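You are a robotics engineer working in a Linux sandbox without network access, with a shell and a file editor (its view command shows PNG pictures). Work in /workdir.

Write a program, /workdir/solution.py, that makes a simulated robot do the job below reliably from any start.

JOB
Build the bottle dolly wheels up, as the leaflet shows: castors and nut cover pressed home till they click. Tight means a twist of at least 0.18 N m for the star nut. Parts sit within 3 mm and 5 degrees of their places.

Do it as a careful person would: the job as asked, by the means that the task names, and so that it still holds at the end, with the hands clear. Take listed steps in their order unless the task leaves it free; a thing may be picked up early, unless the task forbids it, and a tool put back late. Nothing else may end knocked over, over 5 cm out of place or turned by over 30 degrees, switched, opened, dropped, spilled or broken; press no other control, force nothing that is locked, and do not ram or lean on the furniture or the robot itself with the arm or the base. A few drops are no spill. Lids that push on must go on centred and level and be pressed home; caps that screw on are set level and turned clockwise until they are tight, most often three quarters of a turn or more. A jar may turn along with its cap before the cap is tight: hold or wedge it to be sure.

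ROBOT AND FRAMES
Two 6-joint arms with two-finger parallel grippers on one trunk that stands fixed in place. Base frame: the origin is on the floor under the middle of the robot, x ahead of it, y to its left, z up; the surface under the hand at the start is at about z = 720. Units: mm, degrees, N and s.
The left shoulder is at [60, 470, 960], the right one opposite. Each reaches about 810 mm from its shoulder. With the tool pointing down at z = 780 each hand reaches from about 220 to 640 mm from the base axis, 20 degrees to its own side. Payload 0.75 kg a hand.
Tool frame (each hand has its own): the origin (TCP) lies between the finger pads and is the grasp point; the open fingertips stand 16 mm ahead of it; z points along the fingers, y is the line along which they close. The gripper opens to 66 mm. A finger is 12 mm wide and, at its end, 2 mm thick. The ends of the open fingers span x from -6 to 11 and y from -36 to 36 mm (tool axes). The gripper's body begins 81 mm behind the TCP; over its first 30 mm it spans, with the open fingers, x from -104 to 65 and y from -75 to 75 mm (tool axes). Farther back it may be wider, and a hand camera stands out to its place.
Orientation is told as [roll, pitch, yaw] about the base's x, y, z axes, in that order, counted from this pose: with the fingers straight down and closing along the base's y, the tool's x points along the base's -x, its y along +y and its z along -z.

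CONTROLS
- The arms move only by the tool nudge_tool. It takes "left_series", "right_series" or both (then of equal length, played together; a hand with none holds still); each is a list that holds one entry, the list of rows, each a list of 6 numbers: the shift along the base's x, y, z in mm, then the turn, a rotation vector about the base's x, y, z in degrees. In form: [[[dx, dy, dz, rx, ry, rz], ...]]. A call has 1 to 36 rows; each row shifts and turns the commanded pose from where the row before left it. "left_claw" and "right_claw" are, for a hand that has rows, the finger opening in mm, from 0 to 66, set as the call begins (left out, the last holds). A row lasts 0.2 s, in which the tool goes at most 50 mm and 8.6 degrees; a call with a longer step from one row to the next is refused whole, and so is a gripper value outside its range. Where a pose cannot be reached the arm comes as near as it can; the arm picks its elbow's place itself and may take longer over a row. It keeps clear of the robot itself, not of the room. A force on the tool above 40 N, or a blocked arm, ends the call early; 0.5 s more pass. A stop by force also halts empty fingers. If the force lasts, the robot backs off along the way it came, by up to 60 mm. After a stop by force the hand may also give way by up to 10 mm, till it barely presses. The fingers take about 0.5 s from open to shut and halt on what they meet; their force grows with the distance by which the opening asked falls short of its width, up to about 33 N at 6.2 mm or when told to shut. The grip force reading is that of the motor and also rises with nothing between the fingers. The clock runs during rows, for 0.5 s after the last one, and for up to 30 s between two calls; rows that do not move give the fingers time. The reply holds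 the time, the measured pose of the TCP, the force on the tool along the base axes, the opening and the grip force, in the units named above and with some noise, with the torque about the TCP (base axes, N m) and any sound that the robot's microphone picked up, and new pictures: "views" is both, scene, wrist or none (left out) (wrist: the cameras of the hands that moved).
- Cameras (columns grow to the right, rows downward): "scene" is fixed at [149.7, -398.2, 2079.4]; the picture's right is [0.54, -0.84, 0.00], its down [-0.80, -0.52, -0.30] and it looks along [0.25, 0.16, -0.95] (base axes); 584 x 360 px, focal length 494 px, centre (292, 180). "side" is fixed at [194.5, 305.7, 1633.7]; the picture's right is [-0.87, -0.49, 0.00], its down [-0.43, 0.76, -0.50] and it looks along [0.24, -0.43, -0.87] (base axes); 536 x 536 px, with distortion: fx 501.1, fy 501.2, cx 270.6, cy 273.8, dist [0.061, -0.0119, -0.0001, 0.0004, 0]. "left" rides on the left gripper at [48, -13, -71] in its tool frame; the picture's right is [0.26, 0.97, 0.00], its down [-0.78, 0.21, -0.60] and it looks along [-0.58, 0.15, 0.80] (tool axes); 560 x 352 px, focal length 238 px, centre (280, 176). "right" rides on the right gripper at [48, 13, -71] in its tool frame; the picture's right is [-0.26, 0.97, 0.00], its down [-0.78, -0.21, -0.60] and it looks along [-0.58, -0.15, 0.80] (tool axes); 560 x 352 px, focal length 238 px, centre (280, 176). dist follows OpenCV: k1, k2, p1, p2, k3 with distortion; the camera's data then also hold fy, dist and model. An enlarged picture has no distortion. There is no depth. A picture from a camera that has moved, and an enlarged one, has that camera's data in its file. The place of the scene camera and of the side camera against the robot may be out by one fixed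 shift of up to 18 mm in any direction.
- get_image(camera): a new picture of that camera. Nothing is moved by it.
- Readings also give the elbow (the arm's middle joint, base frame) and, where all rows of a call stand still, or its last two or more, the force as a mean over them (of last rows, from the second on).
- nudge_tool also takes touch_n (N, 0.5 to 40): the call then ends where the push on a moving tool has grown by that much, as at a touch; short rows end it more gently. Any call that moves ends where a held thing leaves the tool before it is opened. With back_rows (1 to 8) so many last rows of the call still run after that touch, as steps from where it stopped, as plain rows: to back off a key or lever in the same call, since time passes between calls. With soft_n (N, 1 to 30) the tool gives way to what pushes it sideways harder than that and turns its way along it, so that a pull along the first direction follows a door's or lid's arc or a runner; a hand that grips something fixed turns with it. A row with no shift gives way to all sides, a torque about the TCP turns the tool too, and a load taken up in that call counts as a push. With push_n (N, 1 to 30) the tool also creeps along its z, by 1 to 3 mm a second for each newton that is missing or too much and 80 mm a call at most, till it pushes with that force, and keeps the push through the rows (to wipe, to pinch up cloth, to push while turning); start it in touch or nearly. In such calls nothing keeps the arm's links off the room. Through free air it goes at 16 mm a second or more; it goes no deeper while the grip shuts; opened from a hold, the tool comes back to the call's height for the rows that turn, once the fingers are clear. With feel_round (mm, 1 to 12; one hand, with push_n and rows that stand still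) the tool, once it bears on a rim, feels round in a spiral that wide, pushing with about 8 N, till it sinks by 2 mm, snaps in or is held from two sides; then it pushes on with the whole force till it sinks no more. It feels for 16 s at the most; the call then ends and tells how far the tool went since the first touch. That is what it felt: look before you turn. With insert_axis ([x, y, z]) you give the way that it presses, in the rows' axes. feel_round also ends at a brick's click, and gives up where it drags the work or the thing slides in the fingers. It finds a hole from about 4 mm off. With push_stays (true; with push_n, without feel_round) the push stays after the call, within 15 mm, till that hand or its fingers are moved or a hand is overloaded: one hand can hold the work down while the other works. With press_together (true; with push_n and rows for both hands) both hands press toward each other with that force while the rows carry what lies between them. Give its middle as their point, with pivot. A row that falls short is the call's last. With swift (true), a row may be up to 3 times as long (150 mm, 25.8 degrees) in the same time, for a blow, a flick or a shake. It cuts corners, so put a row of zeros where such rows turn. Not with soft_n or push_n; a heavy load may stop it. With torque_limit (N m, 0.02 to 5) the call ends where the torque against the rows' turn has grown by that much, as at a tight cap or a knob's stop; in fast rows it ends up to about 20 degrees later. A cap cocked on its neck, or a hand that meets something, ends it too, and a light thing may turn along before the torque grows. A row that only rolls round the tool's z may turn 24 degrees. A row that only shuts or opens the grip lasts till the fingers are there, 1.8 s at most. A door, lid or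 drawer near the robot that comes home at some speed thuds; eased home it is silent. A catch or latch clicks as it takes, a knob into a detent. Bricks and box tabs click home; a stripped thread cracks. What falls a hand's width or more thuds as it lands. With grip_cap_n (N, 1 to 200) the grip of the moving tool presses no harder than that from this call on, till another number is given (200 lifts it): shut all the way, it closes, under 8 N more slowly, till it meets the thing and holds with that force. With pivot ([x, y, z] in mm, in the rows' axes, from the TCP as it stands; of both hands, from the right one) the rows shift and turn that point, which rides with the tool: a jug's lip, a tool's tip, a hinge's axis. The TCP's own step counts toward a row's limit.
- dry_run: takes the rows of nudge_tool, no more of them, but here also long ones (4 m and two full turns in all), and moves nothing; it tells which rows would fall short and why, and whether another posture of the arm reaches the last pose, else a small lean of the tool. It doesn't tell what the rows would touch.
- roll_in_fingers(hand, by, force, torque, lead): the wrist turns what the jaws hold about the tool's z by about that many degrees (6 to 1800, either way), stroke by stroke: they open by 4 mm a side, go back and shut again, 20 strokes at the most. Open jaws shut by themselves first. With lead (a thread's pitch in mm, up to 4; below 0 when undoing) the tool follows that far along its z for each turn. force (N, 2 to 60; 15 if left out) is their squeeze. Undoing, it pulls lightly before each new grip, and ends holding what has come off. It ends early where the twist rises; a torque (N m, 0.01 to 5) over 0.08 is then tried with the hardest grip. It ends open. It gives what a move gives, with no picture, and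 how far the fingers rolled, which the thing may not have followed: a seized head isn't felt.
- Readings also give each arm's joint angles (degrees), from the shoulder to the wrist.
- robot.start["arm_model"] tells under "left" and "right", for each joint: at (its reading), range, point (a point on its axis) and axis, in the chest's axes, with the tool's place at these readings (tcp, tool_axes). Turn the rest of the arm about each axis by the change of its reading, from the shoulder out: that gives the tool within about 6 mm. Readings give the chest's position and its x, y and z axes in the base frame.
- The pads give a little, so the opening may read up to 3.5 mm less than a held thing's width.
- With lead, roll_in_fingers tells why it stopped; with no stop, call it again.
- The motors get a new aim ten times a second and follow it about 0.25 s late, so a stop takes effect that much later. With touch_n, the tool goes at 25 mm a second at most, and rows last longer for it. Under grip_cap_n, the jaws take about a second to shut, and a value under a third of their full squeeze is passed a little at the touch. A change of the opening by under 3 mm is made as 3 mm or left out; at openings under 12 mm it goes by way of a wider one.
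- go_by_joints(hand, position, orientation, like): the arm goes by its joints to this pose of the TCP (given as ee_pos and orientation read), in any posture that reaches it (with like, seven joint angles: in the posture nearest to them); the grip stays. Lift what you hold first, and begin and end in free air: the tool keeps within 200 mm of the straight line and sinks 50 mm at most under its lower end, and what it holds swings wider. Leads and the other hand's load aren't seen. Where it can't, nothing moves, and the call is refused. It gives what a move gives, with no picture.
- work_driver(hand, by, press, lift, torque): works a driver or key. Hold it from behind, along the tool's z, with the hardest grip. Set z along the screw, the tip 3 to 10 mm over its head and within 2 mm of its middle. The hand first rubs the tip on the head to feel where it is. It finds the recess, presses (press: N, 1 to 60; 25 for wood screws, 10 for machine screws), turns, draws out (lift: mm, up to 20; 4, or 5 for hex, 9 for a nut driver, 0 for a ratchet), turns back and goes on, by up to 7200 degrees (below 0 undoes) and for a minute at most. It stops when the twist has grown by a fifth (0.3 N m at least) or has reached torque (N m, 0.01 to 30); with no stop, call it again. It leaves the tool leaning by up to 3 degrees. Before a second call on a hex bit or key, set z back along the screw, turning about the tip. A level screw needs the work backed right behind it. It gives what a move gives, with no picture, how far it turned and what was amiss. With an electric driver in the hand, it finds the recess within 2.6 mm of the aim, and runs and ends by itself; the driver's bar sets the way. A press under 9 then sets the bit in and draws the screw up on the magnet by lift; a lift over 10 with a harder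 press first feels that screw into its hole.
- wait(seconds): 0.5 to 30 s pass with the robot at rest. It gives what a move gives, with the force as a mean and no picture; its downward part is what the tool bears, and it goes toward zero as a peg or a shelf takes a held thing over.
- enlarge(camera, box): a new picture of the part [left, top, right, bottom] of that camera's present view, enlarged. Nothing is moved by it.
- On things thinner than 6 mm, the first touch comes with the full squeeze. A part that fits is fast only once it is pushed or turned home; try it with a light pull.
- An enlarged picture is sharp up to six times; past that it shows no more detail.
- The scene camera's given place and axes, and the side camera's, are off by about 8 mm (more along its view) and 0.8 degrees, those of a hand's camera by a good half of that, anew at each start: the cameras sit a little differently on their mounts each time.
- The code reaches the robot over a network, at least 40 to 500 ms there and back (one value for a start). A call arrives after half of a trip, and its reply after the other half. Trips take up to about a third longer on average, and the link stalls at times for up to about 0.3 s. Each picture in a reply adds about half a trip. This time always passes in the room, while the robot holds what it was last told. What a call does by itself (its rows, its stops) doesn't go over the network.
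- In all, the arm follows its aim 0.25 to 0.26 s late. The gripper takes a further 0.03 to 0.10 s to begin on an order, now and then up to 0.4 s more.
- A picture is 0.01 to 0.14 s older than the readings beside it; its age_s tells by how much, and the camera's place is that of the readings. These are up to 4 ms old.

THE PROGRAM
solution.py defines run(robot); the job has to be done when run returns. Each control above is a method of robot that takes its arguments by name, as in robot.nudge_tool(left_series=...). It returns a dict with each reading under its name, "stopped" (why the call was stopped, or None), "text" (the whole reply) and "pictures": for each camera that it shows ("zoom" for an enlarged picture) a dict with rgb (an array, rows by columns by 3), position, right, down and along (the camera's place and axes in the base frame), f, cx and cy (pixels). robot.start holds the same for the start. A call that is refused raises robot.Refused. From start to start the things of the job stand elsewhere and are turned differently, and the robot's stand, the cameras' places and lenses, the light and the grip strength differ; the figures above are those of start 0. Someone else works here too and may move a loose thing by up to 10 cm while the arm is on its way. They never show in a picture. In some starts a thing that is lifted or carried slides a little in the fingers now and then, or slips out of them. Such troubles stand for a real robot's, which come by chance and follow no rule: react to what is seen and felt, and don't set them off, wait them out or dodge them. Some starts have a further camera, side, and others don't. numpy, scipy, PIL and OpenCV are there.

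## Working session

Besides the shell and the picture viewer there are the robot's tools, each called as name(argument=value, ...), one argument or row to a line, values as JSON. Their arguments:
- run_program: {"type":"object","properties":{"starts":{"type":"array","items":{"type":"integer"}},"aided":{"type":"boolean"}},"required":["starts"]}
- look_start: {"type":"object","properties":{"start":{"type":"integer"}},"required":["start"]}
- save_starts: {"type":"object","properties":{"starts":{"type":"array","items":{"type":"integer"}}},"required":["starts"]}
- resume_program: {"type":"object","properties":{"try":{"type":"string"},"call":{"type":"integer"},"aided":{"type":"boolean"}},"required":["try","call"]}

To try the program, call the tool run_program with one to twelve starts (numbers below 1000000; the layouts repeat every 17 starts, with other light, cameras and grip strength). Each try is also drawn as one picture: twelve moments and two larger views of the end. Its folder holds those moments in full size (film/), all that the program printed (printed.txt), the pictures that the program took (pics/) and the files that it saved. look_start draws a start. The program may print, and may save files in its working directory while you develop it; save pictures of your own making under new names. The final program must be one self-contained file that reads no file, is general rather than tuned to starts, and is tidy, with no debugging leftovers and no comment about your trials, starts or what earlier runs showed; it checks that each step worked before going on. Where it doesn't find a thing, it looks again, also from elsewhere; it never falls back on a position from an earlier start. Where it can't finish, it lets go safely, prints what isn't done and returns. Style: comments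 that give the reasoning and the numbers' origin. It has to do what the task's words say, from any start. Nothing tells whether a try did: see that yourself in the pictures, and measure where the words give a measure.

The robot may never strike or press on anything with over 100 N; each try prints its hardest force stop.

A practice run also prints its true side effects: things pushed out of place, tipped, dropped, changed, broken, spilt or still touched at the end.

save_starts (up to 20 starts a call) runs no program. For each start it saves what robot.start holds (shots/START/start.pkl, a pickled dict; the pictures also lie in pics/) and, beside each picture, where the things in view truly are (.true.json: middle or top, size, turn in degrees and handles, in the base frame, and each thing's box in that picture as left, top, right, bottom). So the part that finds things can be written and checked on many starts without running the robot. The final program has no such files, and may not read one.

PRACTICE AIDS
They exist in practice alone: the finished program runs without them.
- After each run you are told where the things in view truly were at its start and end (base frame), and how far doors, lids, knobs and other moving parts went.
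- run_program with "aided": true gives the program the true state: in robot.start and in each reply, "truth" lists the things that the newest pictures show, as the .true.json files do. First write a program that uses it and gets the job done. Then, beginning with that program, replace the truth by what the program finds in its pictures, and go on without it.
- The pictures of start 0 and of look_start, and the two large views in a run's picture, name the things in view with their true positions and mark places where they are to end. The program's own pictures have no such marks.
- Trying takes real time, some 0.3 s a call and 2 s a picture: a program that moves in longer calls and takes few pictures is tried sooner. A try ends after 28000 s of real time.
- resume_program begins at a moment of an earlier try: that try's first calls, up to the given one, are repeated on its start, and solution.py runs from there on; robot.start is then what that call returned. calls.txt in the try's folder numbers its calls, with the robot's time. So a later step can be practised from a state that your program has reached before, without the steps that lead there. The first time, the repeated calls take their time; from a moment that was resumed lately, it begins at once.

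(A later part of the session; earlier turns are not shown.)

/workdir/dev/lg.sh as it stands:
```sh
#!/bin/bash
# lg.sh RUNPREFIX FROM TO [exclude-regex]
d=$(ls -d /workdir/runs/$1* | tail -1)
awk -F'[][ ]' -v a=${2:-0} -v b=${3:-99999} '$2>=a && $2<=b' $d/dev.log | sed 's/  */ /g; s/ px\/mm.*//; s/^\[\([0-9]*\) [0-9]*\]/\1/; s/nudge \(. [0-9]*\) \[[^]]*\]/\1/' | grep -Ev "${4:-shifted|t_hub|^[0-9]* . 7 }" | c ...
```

```bash
cd /workdir; W=170 dev/lg.sh 052_start132 406 552 | head -220
```

```text
406 fit#215 t_dolly e0.85 w0.81 c0.99 s0.22 [358.1 -54.5 745.1] yaw -132.7 tilt 0.0
406 SEATED clamp plate True [-0.26 0.53 0.78 -0.26 -0.67 -0. ]
406 STEP add clamp plate 1 89s cpu 4s
406 CHECKPOINT add clamp plate 1 406
406 > grasp right
407 r 12 {'right_claw': 66.0} -> [312.7, -384.1, 801.7] F [3.4, 0.9, -1.6] M [0.01, 0.06, 0.01] w 66.0 
408 fit#217 nut e0.05 w0.02 c0.25 s0.94 [ 278.8 -400.4 735.2] yaw 2.8 tilt 0.3
408 fit#218 nut e0.11 w0.09 c0.33 s0.58 [ 295.8 -376.6 734. ] yaw 7.8 tilt 0.3
408 fit#219 nut e0.11 w0.09 c0.33 s0.58 [ 295.7 -376.6 734.2] yaw 7.8 tilt 0.3
409 fit#220 nut e0.76 w0.75 c0.93 s0.96 [ 322.4 -363.4 736.6] yaw -9.4 tilt 0.5
410 fit#221 tray e0.76 w0.69 c0.86 s0.48 [ 396.4 -344. 734.1] yaw -6.3 tilt 0.0
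410 fit#222 cover e0.90 w0.86 c1.00 s0.76 [ 375.7 -422.6 729.5] yaw 1.7 tilt 1.4
411 r 6 {'right_claw': 60.0} -> [326.1, -358.5, 797.5] F [3.5, 2.4, -2.2] M [-0.01, 0.05, -0.05] w 60.0 
412 fit#223 nut e0.65 w0.62 c0.92 s0.93 [ 321.9 -363.6 737.2] yaw -10.1 tilt 0.1
413 r 8 -> [321.9, -361.6, 765.3] F [0.5, -0.8, 1.7] M [-0.01, 0.04, 0.04] w 60.0 
414 r 8 -> [325.7, -360.4, 769.5] F [0.6, -0.5, 1.1] M [-0.06, 0.0, -0.03] w 60.0 
414 lined up [ -2.02 -1.62 -24.92 -0.1 -0.25 -0.2 ] step [ -0.95 -1.21 -24.98]
415 r 5 -> [325.4, -360.5, 743.7] F [0.5, 0.3, 1.6] M [-0.01, 0.09, -0.02] w 60.0 
416 r 1 {'right_claw': 0.0} -> [325.7, -361.0, 743.6] F [-1.1, -0.5, 3.4] M [0.08, -0.04, 0.01] w 43.9 
417 r 8 -> [321.0, -361.1, 781.4] F [-0.1, 0.2, -2.7] M [-0.02, -0.05, -0.02] w 43.9 
418 fit#224 nut e0.63 w0.61 c0.95 s0.93 [ 317.1 -364. 775.1] yaw -10.1 tilt 1.1
418 fit#225 nut e0.63 w0.61 c0.95 s0.93 [ 317.1 -364. 775.1] yaw -10.1 tilt 1.1
418 > take_aim right star nut
419 r 22 -> [362.9, -130.4, 817.2] F [-1.8, -1.9, 0.4] M [-0.02, 0.01, -0.02] w 43.9 
420 fit#226 nut e0.64 w0.62 c0.99 s0.93 [ 365.9 -129.7 810.2] yaw 153.7 tilt 1.3
420 fit#227 nut e0.65 w0.64 c0.99 s0.93 [ 365.9 -129.7 810.3] yaw 153.6 tilt 1.0
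421 fit#228 t_dolly e0.66 w0.62 c1.00 s0.28 [358.2 -54.2 746.4] yaw -133.0 tilt 0.1
421 mis [ -1.12 -84.79 36.89 -0.91 0.84 0. ]
422 r 2 -> [361.2, -47.4, 812.6] F [-3.6, -5.2, 0.6] M [0.08, 0.02, 0.01] w 43.9 
423 r 8 -> [364.2, -46.7, 792.8] F [-0.6, -2.4, 1.9] M [-0.02, 0.06, 0.02] w 43.9 
424 r 8 -> [362.1, -45.5, 793.3] F [-0.4, -1.5, 1.3] M [-0.02, 0.03, 0.01] w 43.9 
425 r 8 -> [363.4, -45.7, 794.1] F [-0.2, -2.0, 1.7] M [-0.06, 0.02, 0.05] w 43.9 
425 lined up [ 0.1 -0.05 -4.6 0.04 0.13 -0.28] step [ 0.14 0.21 -4.58]
426 fit#230 nut e0.62 w0.61 c1.00 s0.93 [366.6 -45.1 786.5] yaw 152.8 tilt 0.4
426 fit#231 nut e0.63 w0.61 c1.00 s0.93 [366.6 -45.1 786.5] yaw 152.9 tilt 0.5
427 fit#232 t_dolly e0.80 w0.79 c0.99 s0.29 [358. -54.8 745.5] yaw -133.0 tilt 0.0
427 mis [-0.23 0.43 13.95 -0.1 0.46 0. ]
428 r 4 -> [363.7, -45.1, 788.0] F [-0.3, -2.7, 3.7] M [0.21, 0.29, 0.06] w 43.9 
429 fit#234 nut e0.63 w0.61 c1.00 s0.93 [366.8 -44.6 780.9] yaw 152.9 tilt 1.2
429 fit#235 nut e0.63 w0.62 c1.00 s0.93 [366.8 -44.6 780.9] yaw 152.9 tilt 1.0
430 fit#236 t_dolly e0.76 w0.71 c0.99 s0.28 [358.2 -54.5 745.9] yaw -132.9 tilt 0.1
430 mis [-0.27 0.69 7.9 -0.28 1.2 0.01]
430 ENTER star nut [-0.5 0. ] True [-0.27 0.69 7.9 -0.28 1.2 0.01]
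431 r 8 -> [362.9, -42.8, 787.0] F [-0.9, -3.1, 6.4] M [0.09, -0.19, 0.11] w 43.9 
432 r 8 -> [363.5, -40.9, 787.1] F [-3.2, -6.9, 8.1] M [0.48, -0.43, 0.1] w 43.9 
432 > let_go right
433 r 3 -> [363.4, -40.7, 787.3] F [0.8, -1.1, -0.1] M [0.07, -0.15, 0.01] w 43.9 
434 r 1 {'right_claw': 59.9} -> [362.9, -40.6, 787.2] F [0.2, 0.2, 0.2] M [-0.01, -0.05, -0.02] w 59.8 
435 r 5 -> [360.6, -38.9, 809.3] F [2.1, 1.7, -2.4] M [0.0, 0.01, 0.01] w 59.8 
435 > grasp right
436 r 3 {'right_claw': 66.0} -> [348.7, -28.8, 851.2] F [0.6, -0.2, -3.2] M [0.03, 0.03, 0.06] w 66.0 
437 fit#238 nut e0.77 w0.75 c0.98 s1.00 [365.4 -44.9 780.1] yaw 92.6 tilt 1.4
438 fit#239 dolly e0.80 w0.76 c0.99 s0.55 [356.9 -54. 745.4] yaw -133.4 tilt 1.0
439 r 11 {'right_claw': 62.0} -> [364.9, -44.6, 837.6] F [4.5, 5.8, -0.9] M [-0.04, 0.0, -0.03] w 61.9 
440 fit#240 nut e0.68 w0.67 c0.99 s1.00 [365.7 -44.9 779.8] yaw 92.4 tilt 1.4
441 r 8 -> [368.9, -44.6, 812.6] F [0.8, 0.7, 1.9] M [-0.09, 0.03, 0.04] w 61.9 
442 r 8 -> [365.2, -45.2, 811.0] F [0.4, 0.4, 2.5] M [-0.03, 0.01, 0.0] w 61.9 
442 lined up [ 1.47 1.64 -24.03 0.01 0.09 0.12] step [ 0.26 1.33 -24.06]
443 r 5 -> [365.3, -44.9, 785.2] F [-0.1, -1.4, 2.0] M [-0.01, 0.0, -0.02] w 61.9 
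444 r 1 {'right_claw': 0.0} -> [365.6, -44.2, 784.6] F [-0.2, -0.6, 3.0] M [-0.02, -0.1, -0.06] w 44.6 
445 fit#241 nut e0.53 w0.46 c1.00 s0.97 [365.6 -45. 779.9] yaw 93.2 tilt 0.1
445 fit#242 nut e0.54 w0.46 c1.00 s0.97 [365.6 -45. 779.8] yaw 93.3 tilt 0.6
446 fit#243 t_dolly e0.74 w0.73 c0.99 s0.22 [356.7 -54.6 745.6] yaw -133.7 tilt 0.1
446 mis [0.05 0.51 7.31 0.07 0.25 0. ]
447 r 9 -> [365.1, -43.6, 784.0] F [1.9, 3.9, 15.3] M [-0.32, 0.03, 0.11] w 44.6 
448 r 8 -> [365.7, -42.8, 783.6] F [3.2, 3.3, 15.5] M [-0.32, 0.12, 0.08] w 44.6 
449 r 8 -> [366.3, -42.6, 783.1] F [1.1, 2.0, 13.1] M [-0.01, -0.1, 0.04] w 44.6 
450 r 8 -> [367.2, -42.8, 782.5] F [1.6, 1.8, 14.2] M [-0.11, -0.06, 0.07] w 44.6 
451 r 8 -> [367.4, -44.1, 782.1] F [1.1, 0.4, 13.0] M [-0.02, -0.16, 0.06] w 44.4 
452 r 8 -> [367.1, -44.8, 781.6] F [-1.5, -1.3, 13.5] M [0.27, -0.19, 0.09] w 44.4 
453 r 8 -> [366.5, -45.4, 781.5] F [0.9, -0.6, 14.1] M [0.06, -0.07, 0.07] w 44.4 
454 r 8 -> [366.0, -45.3, 781.3] F [3.0, 2.5, 15.2] M [-0.01, 0.01, 0.06] w 44.4 
454 > let_go right
455 r 4 -> [365.7, -45.3, 781.5] F [0.2, 1.1, 1.3] M [0.02, 0.16, 0.04] w 44.4 
456 r 1 {'right_claw': 60.6} -> [366.1, -45.4, 781.4] F [1.6, 2.0, 0.8] M [-0.03, 0.05, 0.03] w 60.5 
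457 r 5 -> [364.3, -46.9, 801.9] F [0.7, 0.9, -3.5] M [0.04, -0.05, -0.03] w 60.5 
457 > grasp right
458 r 4 {'right_claw': 66.0} -> [358.5, -65.3, 849.1] F [4.1, 4.9, -2.3] M [-0.06, 0.03, -0.03] w 66.0 
459 fit#245 nut e0.75 w0.73 c0.97 s1.00 [365.3 -45.3 778.4] yaw 141.7 tilt 0.7
460 fit#246 dolly e0.79 w0.76 c0.99 s0.50 [356.7 -54.5 745.4] yaw -133.7 tilt 1.1
461 r 36 {'right_claw': 62.0} -> [364.3, -44.6, 839.7] F [-3.0, -5.0, -0.1] M [0.01, 0.02, -0.04] w 62.1 
462 r 4 {'right_claw': 62.0} -> [364.9, -43.9, 839.0] F [-1.9, -4.2, 0.6] M [-0.01, 0.03, -0.08] w 62.1 
463 fit#247 nut e0.70 w0.69 c0.97 s1.00 [365.5 -45.5 778. ] yaw 141.7 tilt 1.5
464 r 8 -> [364.0, -46.1, 806.4] F [-1.5, -3.1, 0.9] M [-0.04, -0.03, 0.05] w 62.1 
465 r 8 -> [367.0, -43.3, 810.7] F [0.6, 1.1, 2.1] M [-0.04, 0.01, -0.05] w 62.1 
465 lined up [ -0.57 -0.67 -25.56 -0.08 0.04 -0.09] step [ 0.37 1.22 -25.45]
466 r 5 -> [367.9, -42.6, 784.6] F [0.2, 0.0, 0.9] M [-0.07, 0.02, -0.01] w 62.1 
467 r 1 {'right_claw': 0.0} -> [367.6, -42.7, 784.4] F [-1.8, -0.2, 2.7] M [0.11, -0.09, 0.05] w 43.9 
468 fit#248 nut e0.51 w0.47 c0.98 s0.91 [365.4 -45.6 778.1] yaw 141.7 tilt 0.5
468 fit#249 nut e0.52 w0.48 c0.98 s0.91 [365.4 -45.6 778.1] yaw 141.7 tilt 0.5
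469 fit#250 t_dolly e0.73 w0.72 c0.99 s0.25 [356.6 -55.2 745.6] yaw -133.6 tilt 0.1
469 mis [-0.07 0.39 5.53 -0.27 -0.31 0. ]
470 r 8 -> [368.2, -44.1, 783.7] F [2.1, 3.1, 16.4] M [-0.23, 0.0, 0.08] w 43.9 
471 r 8 -> [367.6, -45.6, 783.3] F [2.1, 3.1, 16.9] M [-0.22, 0.1, 0.09] w 43.9 
472 r 8 -> [366.4, -46.4, 783.0] F [1.2, 2.3, 17.0] M [-0.1, 0.03, 0.1] w 43.9 
473 r 8 -> [365.0, -45.9, 782.3] F [1.1, 2.1, 17.0] M [-0.17, -0.11, 0.1] w 43.9 
474 r 8 -> [364.0, -45.0, 782.0] F [0.5, -0.1, 14.0] M [-0.03, -0.1, 0.07] w 43.9 
475 r 8 -> [364.1, -43.7, 781.5] F [-0.3, -0.3, 13.2] M [0.09, -0.15, 0.11] w 43.9 
476 r 8 -> [365.0, -42.8, 781.2] F [-0.7, -1.2, 13.3] M [0.09, -0.14, 0.11] w 43.9 
477 r 8 -> [366.1, -42.6, 780.8] F [-1.6, -1.8, 15.1] M [-0.14, -0.42, 0.07] w 43.7 
477 > let_go right
478 r 4 -> [365.9, -42.4, 780.9] F [0.5, 0.2, 4.3] M [-0.04, 0.12, -0.05] w 43.7 
479 r 1 {'right_claw': 59.9} -> [366.7, -41.9, 780.8] F [2.1, 2.5, -0.3] M [0.03, 0.02, -0.04] w 59.8 
480 r 5 -> [365.1, -43.0, 800.0] F [0.7, 0.8, -2.8] M [0.04, -0.05, -0.02] w 59.8 
480 > grasp right
481 r 5 {'right_claw': 66.0} -> [363.2, -65.2, 847.4] F [3.4, 5.9, -2.2] M [-0.07, 0.03, -0.04] w 65.8 
482 fit#252 nut e0.76 w0.75 c0.98 s1.00 [364.8 -45.6 776. ] yaw -176.8 tilt 0.4
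483 fit#253 dolly e0.75 w0.71 c0.99 s0.53 [356.5 -54.8 744.9] yaw -133.7 tilt 1.7
484 r 36 {'right_claw': 62.0} -> [363.7, -43.8, 836.8] F [-3.1, -4.8, 1.5] M [0.04, -0.03, -0.07] w 61.9 
485 r 2 {'right_claw': 62.0} -> [363.6, -43.6, 836.8] F [-2.8, -4.1, 0.7] M [0.04, 0.02, -0.08] w 61.9 
486 fit#254 nut e0.70 w0.68 c0.98 s1.00 [364.9 -45.9 775.7] yaw -177.6 tilt 1.7
487 r 8 -> [366.3, -45.9, 806.0] F [-0.1, 0.0, 1.2] M [-0.04, -0.02, 0.02] w 61.9 
487 lined up [ -0.26 1.36 -23.17 -0.07 0.19 0.06] step [ 0.08 1.17 -23.18]
488 r 4 -> [366.4, -45.9, 782.2] F [-1.1, -1.2, 1.9] M [-0.07, -0.02, 0.02] w 61.9 
489 r 1 {'right_claw': 0.0} -> [365.6, -45.9, 781.5] F [-1.8, -3.7, 2.7] M [0.05, -0.07, 0.03] w 44.6 
490 fit#255 nut e0.51 w0.48 c0.99 s0.89 [365.5 -46.9 776. ] yaw -176.2 tilt 0.7
490 fit#256 nut e0.51 w0.48 c0.99 s0.89 [365.5 -46.9 776. ] yaw -176.2 tilt 0.7
491 fit#257 t_dolly e0.75 w0.73 c0.99 s0.23 [357. -56.8 746. ] yaw -133.4 tilt 0.1
491 mis [-0.19 0.69 3.02 -0.23 -0.53 -0. ]
492 r 9 -> [365.6, -45.4, 780.8] F [1.7, 1.5, 15.5] M [-0.1, -0.02, 0.08] w 44.6 
493 r 8 -> [365.8, -45.3, 780.3] F [2.2, 4.7, 15.5] M [-0.24, 0.29, 0.1] w 44.6 
494 r 8 -> [366.0, -45.6, 779.8] F [0.7, 1.2, 12.3] M [0.12, 0.29, 0.06] w 44.6 
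495 r 8 -> [366.2, -45.9, 779.1] F [0.4, 2.0, 11.5] M [0.32, 0.28, 0.06] w 44.4 
496 r 8 -> [366.1, -46.2, 778.5] F [0.9, 1.3, 11.5] M [0.22, -0.09, 0.05] w 44.2 
497 r 8 -> [365.9, -46.4, 778.0] F [0.1, -0.8, 12.6] M [0.38, -0.2, 0.06] w 44.2 
498 r 8 -> [365.7, -46.6, 777.8] F [2.7, 1.3, 11.1] M [0.06, -0.31, 0.13] w 44.2 
499 r 8 -> [365.5, -46.7, 777.6] F [3.6, 3.2, 12.2] M [-0.04, 0.06, 0.14] w 44.2 
499 > let_go right
500 r 4 -> [364.5, -47.6, 777.6] F [-2.1, -4.0, -2.5] M [0.16, -0.06, 0.02] w 44.2 
501 r 1 {'right_claw': 60.6} -> [364.7, -47.8, 777.6] F [-0.3, 0.3, -0.6] M [0.03, 0.02, -0.03] w 61.2 
502 r 5 -> [363.7, -48.3, 798.9] F [0.0, 0.3, -1.5] M [0.07, -0.03, -0.01] w 61.2 
502 > grasp right
503 r 5 {'right_claw': 66.0} -> [363.5, -67.8, 843.9] F [3.2, 5.5, -1.2] M [-0.07, 0.02, -0.01] w 66.0 
504 fit#259 nut e0.77 w0.76 c0.96 s1.00 [364.1 -48.5 774.1] yaw -127.3 tilt 1.4
505 fit#260 dolly e0.59 w0.48 c0.98 s0.52 [356.1 -57.7 744.9] yaw -133.7 tilt 2.2
506 r 36 {'right_claw': 62.0} -> [361.7, -45.7, 835.5] F [-3.8, -4.5, 0.4] M [0.04, 0.0, -0.08] w 62.1 
507 r 3 {'right_claw': 62.0} -> [361.9, -45.3, 835.4] F [-3.2, -6.5, -0.5] M [0.04, 0.0, -0.04] w 62.1 
508 fit#261 nut e0.69 w0.68 c0.97 s1.00 [364.1 -48.6 773.3] yaw -127.8 tilt 1.7
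509 r 8 -> [364.7, -47.9, 805.0] F [0.1, -0.3, 2.0] M [-0.04, -0.01, 0.05] w 62.1 
509 lined up [ 0.34 0.79 -24.64 0.27 0.12 0.1 ] step [ 0.27 0.97 -24.63]
510 r 5 -> [364.4, -47.2, 780.0] F [0.0, 0.2, 1.6] M [-0.09, 0.01, -0.03] w 62.1 
511 r 1 {'right_claw': 0.0} -> [364.3, -47.2, 779.6] F [-0.9, -1.3, 2.1] M [0.09, -0.13, -0.08] w 44.2 
512 fit#262 nut e0.53 w0.51 c0.99 s0.91 [364. -48.7 773.7] yaw -127.9 tilt 0.4
512 fit#263 nut e0.54 w0.51 c0.99 s0.91 [363.9 -48.7 773.6] yaw -127.9 tilt 0.4
513 fit#264 t_dolly e0.70 w0.66 c0.99 s0.24 [355.7 -58.5 745.9] yaw -133.4 tilt 0.1
513 mis [-0.61 0.78 0.76 0.5 0.07 0. ]
514 r 8 -> [364.6, -47.3, 779.0] F [2.2, 1.5, 15.6] M [-0.17, 0.03, 0.07] w 44.2 
515 r 8 -> [364.8, -47.2, 778.7] F [1.1, 1.9, 16.3] M [0.02, -0.15, 0.09] w 44.2 
516 r 8 -> [364.9, -53.0, 776.3] F [-0.8, -3.1, 18.3] M [-0.12, 0.26, 0.49] w 43.5 
517 r 8 -> [363.0, -59.0, 769.6] F [-1.0, -3.7, 20.4] M [-0.04, 0.25, 0.07] w 40.7 
518 r 8 -> [358.1, -52.3, 769.0] F [-2.3, -2.5, 10.8] M [0.3, 0.23, 0.59] w 36.6 
519 r 1 {'right_claw': 60.2} -> [359.6, -55.1, 766.5] F [-0.8, -2.5, 8.5] M [0.14, 0.23, 0.16] w 60.5 
519 SETBACK lost track of the star nut
519 > find_again star nut
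521 fit#266 nut e0.17 w0.12 c0.90 s0.79 [368.2 -45.4 768.7] yaw 64.5 tilt 1.0
521 fit#267 nut e0.72 w0.69 c0.99 s0.94 [371.9 -40.6 773.2] yaw 48.4 tilt 0.5
521 fit#268 nut e0.00 w0.00 c0.00 s0.00 [ 0. 0. 10.5] yaw 0.0 tilt 0.0
521 fit#269 nut e0.00 w0.00 c0.00 s0.00 [ 0. 0. 10.5] yaw 0.0 tilt 0.0
522 fit#270 dolly e0.39 w0.34 c0.50 s0.46 [363.9 -51.4 744.7] yaw -130.8 tilt 1.7
522 > grasp right
523 r 3 {'right_claw': 66.0} -> [397.6, -55.7, 845.9] F [-5.2, -5.3, 0.3] M [0.04, -0.03, 0.04] w 66.0 
524 fit#271 nut e0.73 w0.71 c0.99 s1.00 [371.5 -40.9 773. ] yaw 48.3 tilt 1.5
525 fit#272 dolly e0.22 w0.19 c0.56 s0.51 [357.3 -55.1 750.3] yaw -136.6 tilt 5.6
526 r 8 {'right_claw': 60.0} -> [364.0, -41.3, 830.3] F [4.1, 6.4, -1.8] M [-0.04, 0.04, -0.04] w 60.0 
527 fit#273 nut e0.62 w0.59 c0.99 s0.93 [371.3 -40.7 772.9] yaw 48.5 tilt 1.0
528 r 8 -> [366.1, -41.3, 802.5] F [-1.3, -2.5, 1.8] M [-0.01, 0.06, 0.0] w 60.0 
529 r 8 -> [372.8, -39.1, 804.5] F [-0.6, -1.1, 1.1] M [-0.07, 0.04, -0.01] w 60.0 
529 lined up [ -0.9 -0.21 -23.69 0.42 0.23 -0.13] step [ 0.89 0.49 -23.6 ]
530 r 4 -> [373.6, -38.1, 780.7] F [-1.0, -0.9, 1.3] M [-0.06, 0.01, 0.0] w 60.0 
531 r 1 {'right_claw': 0.0} -> [373.6, -38.1, 780.5] F [0.0, 0.7, 4.5] M [-0.14, -0.03, 0.04] w 45.1 
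532 r 8 -> [369.1, -42.4, 806.6] F [0.3, 0.0, -7.5] M [0.06, -0.03, -0.01] w 45.1 
533 fit#274 nut e0.56 w0.50 c1.00 s0.97 [367.2 -45. 799. ] yaw 48.5 tilt 1.9
533 fit#275 nut e0.57 w0.49 c1.00 s0.97 [367.2 -45.1 798.9] yaw 48.7 tilt 1.8
533 > take_aim right star nut
534 r 20 -> [358.6, -135.5, 809.7] F [3.6, 5.7, -7.3] M [-0.05, 0.04, -0.03] w 45.1 
535 fit#276 nut e0.56 w0.52 c1.00 s0.97 [ 359.5 -136.3 802.2] yaw -163.2 tilt 1.9
535 fit#277 nut e0.56 w0.52 c1.00 s0.97 [ 359.5 -136.3 802.2] yaw -163.1 tilt 1.9
536 fit#278 t_dolly24 e0.06 w0.05 c0.51 s0.26 [353.3 -60.4 746.1] yaw -133.4 tilt 0.0
536 mis [ -5.36 -87.36 29.44 -1.43 1.11 0.01]
537 fit#279 dolly e0.11 w0.08 c0.50 s0.29 [350. -60.4 749.7] yaw -130.1 tilt 1.8
537 fit#280 dolly e0.16 w0.12 c0.71 s0.32 [339.5 -41.1 744.9] yaw -110.8 tilt 2.1
537 fit#281 dolly e0.13 w0.10 c0.55 s0.26 [367. -56.5 743.4] yaw -30.4 tilt 0.3
538 fit#282 dolly e0.38 w0.23 c0.84 s0.34 [ 363.4 -142.4 748.5] yaw -9.6 tilt 1.7
539 r 3 -> [359.0, -166.1, 808.7] F [4.2, 3.7, -7.8] M [-0.04, 0.02, -0.05] w 45.1 
540 fit#283 nut e0.57 w0.53 c1.00 s0.97 [ 360. -167.2 801.2] yaw -162.8 tilt 1.9
540 fit#284 nut e0.57 w0.53 c1.00 s0.97 [ 360. -167.2 801.2] yaw -162.7 tilt 1.9
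541 fit#285 t_dolly24 e0.11 w0.06 c0.64 s0.27 [346.4 -51.6 744.7] yaw -133.5 tilt 0.0
541 mis [ -4.79 -118.29 28.41 -1.45 1.08 0.01]
542 fit#286 dolly e0.10 w0.06 c0.49 s0.33 [356.7 -59.5 745.8] yaw -134.6 tilt 1.2
542 fit#287 dolly e0.18 w0.14 c0.75 s0.29 [336.1 -54.6 748.9] yaw -118.3 tilt 3.1
542 fit#288 dolly e0.18 w0.15 c0.81 s0.32 [341.6 -40.5 749.4] yaw 31.1 tilt 2.1
543 fit#289 dolly e0.40 w0.27 c0.87 s0.31 [ 365.3 -166.3 748.6] yaw -10.6 tilt 1.5
544 r 4 -> [360.1, -165.2, 869.5] F [-0.1, 0.0, -8.1] M [0.01, -0.04, 0.06] w 45.1 
545 fit#290 nut e0.54 w0.51 c1.00 s0.97 [ 361.7 -166.1 862.4] yaw -163.0 tilt 2.1
545 fit#291 nut e0.55 w0.52 c1.00 s0.97 [ 361.7 -166.1 862.4] yaw -162.9 tilt 2.0
546 fit#292 t_dolly24 e0.07 w0.04 c0.35 s0.41 [356.9 -57.1 744.7] yaw -133.7 tilt 0.0
546 mis [ -2.86 -117.01 89.78 -1.77 0.67 0.01]
547 fit#293 dolly e0.10 w0.06 c0.33 s0.43 [357.3 -53.4 738.4] yaw -135.3 tilt 1.9
547 fit#294 dolly e0.11 w0.10 c0.57 s0.47 [334.3 -45.3 743.5] yaw -110.4 tilt 1.4
547 fit#295 dolly e0.11 w0.09 c0.64 s0.51 [335.1 -38.1 742.4] yaw -32.7 tilt 0.4
548 fit#296 dolly e0.19 w0.15 c0.79 s0.47 [311.1 -14. 741.6] yaw -114.9 tilt 0.8
548 SETBACK lost track of the dolly
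548 > find_again dolly
548 > search dolly
549 r 29 -> [259.5, -637.6, 1055.0] F [3.5, -2.8, -2.7] M [-0.01, -0.03, 0.05] w 45.1 
551 r 19 -> [389.1, -120.2, 1008.8] F [-6.5, -4.5, -6.0] M [0.0, -0.1, 0.01] w 45.1 
```

```bash
cd /workdir; for r in runs/052_start* runs/051_start*; do n=$(grep -m1 'STEP add star nut' $r/dev.log | sed 's/^\[[0-9]* \([0-9]*\)\].*/\1/'); b=$(basename $r); W=130 dev/lg.sh $b 2>/dev/null > /tmp/l.txt; ln=$(grep -n 'STEP add star nut' /tmp/l.txt | head -1 | cut -d: -f1); [ -z "$ln" ] && continue; echo == $b; head -$ln /tmp/l.txt | tail -22 | awk '/let_go/{exit} {print}' | grep ' r ' | tail -4 | cut -c1-110; done
```

```text
== 052_start119
609 r 8 -> [471.3, -110.7, 774.3] F [3.6, 4.9, 17.0] M [-0.05, -0.03, 0.64] w 43.7 
610 r 8 -> [470.6, -113.5, 771.5] F [3.2, 3.9, 14.6] M [0.09, -0.01, 0.29] w 44.1 
611 r 8 -> [468.8, -117.0, 770.6] F [0.4, -1.3, 11.0] M [0.22, 0.3, 0.59] w 42.5 
612 r 8 -> [464.9, -117.6, 770.3] F [-1.9, -3.2, 21.1] M [0.12, 0.55, 0.95] w 41.3 
== 052_start120
467 r 8 -> [359.8, -25.2, 777.3] F [3.2, 5.0, 14.4] M [-0.44, 0.07, 0.08] w 43.5 
468 r 8 -> [359.7, -25.2, 776.8] F [1.8, 1.1, 12.3] M [0.1, -0.23, 0.27] w 43.5 
469 r 8 -> [359.6, -25.6, 776.6] F [4.4, 5.1, 20.2] M [-0.03, 0.04, 0.64] w 43.5 
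470 r 8 -> [359.6, -25.4, 775.3] F [4.3, 5.8, 18.8] M [-0.11, 0.16, 0.87] w 43.9 
== 052_start122
515 r 8 -> [373.5, -30.9, 778.1] F [0.5, -0.1, 17.1] M [0.05, 0.08, 0.09] w 45.0 
516 r 8 -> [373.5, -31.0, 777.8] F [3.0, 3.6, 16.0] M [-0.15, 0.24, 0.29] w 45.0 
517 r 8 -> [373.6, -31.3, 773.5] F [1.3, 2.7, 18.1] M [-0.06, 0.02, 0.13] w 44.0 
518 r 8 -> [371.4, -31.5, 771.0] F [4.1, 3.9, 10.9] M [0.1, 0.43, 0.69] w 44.0 
== 052_start123
442 r 8 -> [353.1, -4.6, 780.5] F [2.5, 4.0, 15.1] M [-0.38, 0.0, 0.15] w 44.8 
443 r 8 -> [353.0, -4.8, 779.9] F [3.3, 6.9, 13.7] M [-0.26, 0.2, 0.13] w 44.8 
444 r 8 -> [352.7, -7.0, 776.6] F [2.7, 3.6, 12.3] M [-0.08, 0.1, 0.43] w 43.6 
445 r 8 -> [352.5, -8.3, 774.5] F [5.0, 5.9, 15.7] M [-0.02, 0.32, 0.7] w 43.9 
== 052_start126
452 r 9 -> [406.2, -57.5, 776.6] F [3.9, 4.2, 15.4] M [-0.32, 0.28, 0.05] w 43.4 
453 r 8 -> [405.6, -58.9, 776.2] F [3.3, 1.7, 16.7] M [-0.29, 0.32, 0.27] w 43.4 
454 r 8 -> [405.2, -59.2, 775.7] F [2.6, 0.4, 20.1] M [0.04, 0.04, 0.56] w 43.5 
455 r 8 -> [405.1, -59.2, 774.6] F [5.4, 4.8, 21.5] M [-0.03, 0.15, 0.84] w 43.8 
== 052_start127
482 r 9 -> [375.5, -9.5, 779.2] F [2.7, 4.0, 15.6] M [-0.17, 0.08, 0.1] w 44.5 
483 r 8 -> [375.2, -10.6, 778.6] F [2.8, 3.8, 16.6] M [-0.21, 0.17, 0.18] w 44.5 
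484 r 8 -> [374.2, -19.3, 776.0] F [-2.2, -6.5, 17.1] M [-0.08, 0.01, 0.45] w 42.5 
485 r 8 -> [371.5, -23.8, 773.1] F [-1.8, -5.4, 27.1] M [0.05, 0.58, 0.72] w 38.6 
== 052_start129
566 r 8 -> [460.3, -127.5, 779.8] F [1.6, 2.7, 16.1] M [0.09, -0.13, 0.11] w 43.7 
567 r 8 -> [459.8, -128.2, 779.2] F [4.5, 3.1, 15.5] M [-0.33, 0.44, 0.17] w 43.7 
568 r 8 -> [457.9, -132.0, 776.4] F [0.2, -1.1, 13.7] M [0.11, 0.12, 0.59] w 43.9 
569 r 8 -> [455.6, -135.6, 776.0] F [-2.6, -3.8, 26.1] M [0.13, 0.39, 0.58] w 42.9 
== 052_start130
503 r 8 -> [443.1, -57.2, 780.5] F [4.8, 4.6, 15.6] M [-0.16, 0.22, 0.34] w 44.5 
504 r 8 -> [443.0, -57.5, 777.4] F [6.3, 7.8, 19.6] M [-0.13, 0.04, 0.44] w 43.7 
505 r 8 -> [441.5, -58.8, 776.1] F [5.3, 5.7, 18.4] M [-0.1, 0.16, 0.61] w 43.7 
506 r 8 -> [440.8, -60.5, 774.9] F [4.5, 3.7, 19.4] M [0.01, 0.38, 0.81] w 44.1 
== 052_start133
511 r 8 -> [410.7, -15.4, 776.2] F [4.6, 4.0, 14.2] M [-0.03, -0.1, 0.1] w 43.4 
512 r 8 -> [411.1, -15.0, 775.7] F [-2.3, -5.2, 12.7] M [0.34, -0.58, 0.18] w 43.4 
513 r 8 -> [409.5, -13.2, 775.1] F [0.9, 1.5, 13.9] M [-0.12, -0.12, 0.56] w 43.5 
514 r 8 -> [409.3, -16.1, 772.9] F [-0.9, -3.6, 22.6] M [0.16, 0.19, 0.84] w 44.6 
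== 052_start134
632 r 8 -> [422.1, -143.7, 779.5] F [-0.5, 0.5, 15.0] M [0.11, -0.05, 0.12] w 43.9 
633 r 8 -> [420.6, -145.2, 779.0] F [1.8, 1.0, 16.0] M [-0.17, 0.14, 0.31] w 43.9 
634 r 8 -> [419.9, -145.4, 777.5] F [3.7, 2.5, 18.7] M [-0.02, 0.08, 0.53] w 43.5 
635 r 8 -> [419.4, -145.9, 776.1] F [6.7, 4.1, 16.1] M [-0.04, 0.31, 0.77] w 43.5 
== 052_start135
548 r 9 -> [468.0, -84.0, 780.2] F [0.4, 0.4, 12.8] M [0.01, -0.22, 0.1] w 44.1 
549 r 8 -> [468.7, -83.3, 779.8] F [6.7, 6.1, 13.8] M [-0.11, 0.06, 0.29] w 44.1 
550 r 8 -> [468.8, -83.3, 779.5] F [4.8, 4.7, 19.4] M [-0.04, 0.01, 0.66] w 44.1 
551 r 8 -> [469.0, -83.4, 778.1] F [6.2, 5.6, 19.5] M [-0.16, 0.03, 0.75] w 44.4 
== 051_start102
516 r 1 {'right_claw': 0.0} -> [465.3, -107.9, 782.8] F [-2.7, -1.8, 1.6] M [0.15, -0.15, -0.06] w 44.3 
519 r 9 -> [465.0, -107.6, 781.5] F [2.9, 4.6, 15.2] M [-0.08, 0.04, 0.13] w 43.9 
520 r 8 -> [465.7, -107.2, 781.0] F [1.5, 2.7, 15.8] M [-0.32, 0.36, 0.18] w 43.9 
521 r 8 -> [465.6, -112.0, 779.1] F [0.4, -0.3, 17.8] M [-0.07, 0.46, 0.77] w 44.3 
== 051_start104
431 r 1 {'right_claw': 0.0} -> [372.4, -10.0, 782.2] F [-2.4, -3.9, 2.6] M [0.03, -0.18, 0.05] w 44.2 
434 r 9 -> [372.8, -10.4, 781.0] F [3.0, 4.4, 15.8] M [-0.22, 0.05, 0.07] w 44.1 
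435 r 8 -> [372.7, -10.6, 780.7] F [1.4, 3.2, 16.3] M [-0.17, 0.03, 0.21] w 44.0 
436 r 8 -> [372.9, -12.6, 777.8] F [2.3, 1.0, 14.9] M [-0.13, 0.1, 0.75] w 44.5 
== 051_start105
1986 r 9 -> [360.2, -37.3, 778.0] F [2.7, 4.4, 13.5] M [-0.22, 0.11, 0.1] w 44.8 
1987 r 8 -> [360.7, -36.1, 777.3] F [1.4, 1.9, 13.4] M [-0.21, 0.29, 0.19] w 44.8 
1988 r 8 -> [360.3, -37.5, 775.4] F [-0.4, -2.2, 15.4] M [-0.01, 0.07, 0.5] w 44.8 
1989 r 8 -> [360.6, -38.5, 771.2] F [3.1, 2.0, 17.9] M [-0.09, 0.08, 0.49] w 43.4 
== 051_start107
496 r 1 {'right_claw': 0.0} -> [435.4, -51.5, 778.9] F [-3.4, -5.4, 2.6] M [0.33, -0.09, -0.01] w 43.9 
499 r 9 -> [435.5, -51.8, 778.3] F [-0.8, -2.1, 15.5] M [0.1, -0.23, 0.05] w 43.9 
500 r 8 -> [435.3, -52.0, 778.0] F [2.0, 1.6, 13.9] M [-0.17, 0.08, 0.21] w 43.9 
501 r 8 -> [433.1, -51.9, 777.1] F [4.1, 3.9, 15.7] M [-0.09, 0.03, 0.78] w 43.5 
== 051_start108
438 r 1 {'right_claw': 0.0} -> [375.6, -64.3, 780.1] F [0.7, 0.4, 4.9] M [0.02, 0.08, 0.06] w 43.7 
441 r 8 -> [376.0, -64.7, 779.8] F [2.1, 4.0, 15.4] M [-0.37, 0.08, 0.15] w 43.7 
442 r 8 -> [375.9, -65.5, 779.0] F [2.3, 3.1, 13.9] M [0.12, 0.06, 0.12] w 43.7 
443 r 8 -> [374.1, -66.3, 778.2] F [2.5, 3.1, 15.3] M [-0.03, 0.2, 0.71] w 44.1 
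== 051_start109
534 r 9 -> [434.2, -52.8, 775.6] F [-0.3, -2.0, 15.6] M [0.05, -0.15, 0.07] w 43.5 
535 r 8 -> [434.0, -52.9, 775.3] F [3.6, 2.3, 17.4] M [-0.33, 0.41, 0.27] w 43.5 
536 r 8 -> [434.4, -53.1, 774.9] F [3.1, 2.2, 23.0] M [-0.09, 0.11, 0.63] w 43.5 
537 r 8 -> [434.0, -53.2, 772.7] F [5.0, 1.8, 21.7] M [-0.06, 0.23, 0.79] w 44.4 
== 051_start110
452 r 1 {'right_claw': 0.0} -> [367.5, -10.2, 778.9] F [-1.8, -3.9, 2.1] M [0.21, -0.09, 0.05] w 44.1 
455 r 8 -> [367.6, -10.4, 778.4] F [-0.7, 0.8, 13.8] M [0.18, -0.12, 0.1] w 44.1 
456 r 8 -> [367.7, -11.0, 775.8] F [3.9, 5.0, 13.3] M [-0.24, 0.23, 0.19] w 44.4 
457 r 8 -> [367.8, -17.4, 775.3] F [-3.6, -8.6, 17.9] M [0.06, 0.23, 0.75] w 43.2 
== 051_start111
469 r 1 {'right_claw': 0.0} -> [449.7, -72.9, 780.9] F [0.6, -1.6, 2.9] M [0.3, 0.11, 0.06] w 43.7 
472 r 9 -> [449.5, -71.9, 780.3] F [7.0, 7.9, 15.2] M [-0.56, 0.32, 0.11] w 43.7 
473 r 8 -> [449.8, -71.2, 780.2] F [5.3, 4.6, 17.1] M [-0.37, 0.62, 0.17] w 43.7 
474 r 8 -> [448.0, -71.6, 779.3] F [2.1, -0.6, 18.2] M [-0.26, 0.57, 0.93] w 43.7 
== 051_start112
529 r 8 -> [456.3, -127.3, 780.1] F [3.2, 2.8, 16.2] M [-0.27, 0.2, 0.09] w 45.1 
530 r 8 -> [455.6, -127.9, 779.9] F [3.2, 3.4, 16.3] M [-0.11, 0.38, 0.1] w 45.1 
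531 r 8 -> [453.3, -129.6, 776.0] F [2.2, 1.1, 13.1] M [-0.1, 0.11, 0.56] w 43.5 
532 r 8 -> [452.1, -131.4, 774.1] F [0.5, -0.6, 19.7] M [0.19, 0.25, 0.5] w 44.0 
== 051_start114
499 r 8 -> [363.1, -93.9, 776.4] F [3.8, 3.5, 14.6] M [-0.54, -0.01, 0.08] w 43.4 
500 r 8 -> [363.6, -93.3, 776.0] F [5.1, 3.4, 14.8] M [-0.26, -0.14, 0.21] w 43.4 
501 r 8 -> [360.6, -90.0, 775.2] F [3.2, 3.2, 14.0] M [-0.01, 0.09, 0.65] w 43.6 
502 r 8 -> [360.2, -92.1, 773.4] F [3.3, 1.6, 20.0] M [0.04, 0.17, 0.81] w 44.6 
== 051_start115
475 r 8 -> [376.9, -44.8, 779.7] F [0.8, 0.7, 16.4] M [-0.04, 0.01, 0.11] w 44.8 
476 r 8 -> [376.9, -45.8, 779.3] F [2.3, 2.2, 16.1] M [-0.21, 0.09, 0.12] w 44.8 
477 r 8 -> [376.2, -53.4, 777.5] F [-1.5, -5.3, 19.5] M [-0.11, 0.16, 0.53] w 43.2 
478 r 8 -> [375.9, -52.5, 775.6] F [1.0, -3.2, 24.9] M [-0.08, 0.42, 0.97] w 42.8 
== 051_start117
512 r 1 {'right_claw': 0.0} -> [416.6, -144.0, 779.6] F [-1.8, -0.6, 3.1] M [-0.08, -0.1, 0.03] w 43.7 
515 r 8 -> [416.6, -145.5, 779.0] F [0.0, 0.8, 17.2] M [-0.35, 0.24, 0.09] w 43.7 
516 r 8 -> [415.8, -146.6, 778.4] F [0.5, 1.0, 17.5] M [-0.31, 0.4, 0.12] w 43.7 
517 r 8 -> [415.3, -147.5, 777.0] F [2.7, 2.5, 15.3] M [-0.07, 0.29, 0.87] w 44.1 
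```

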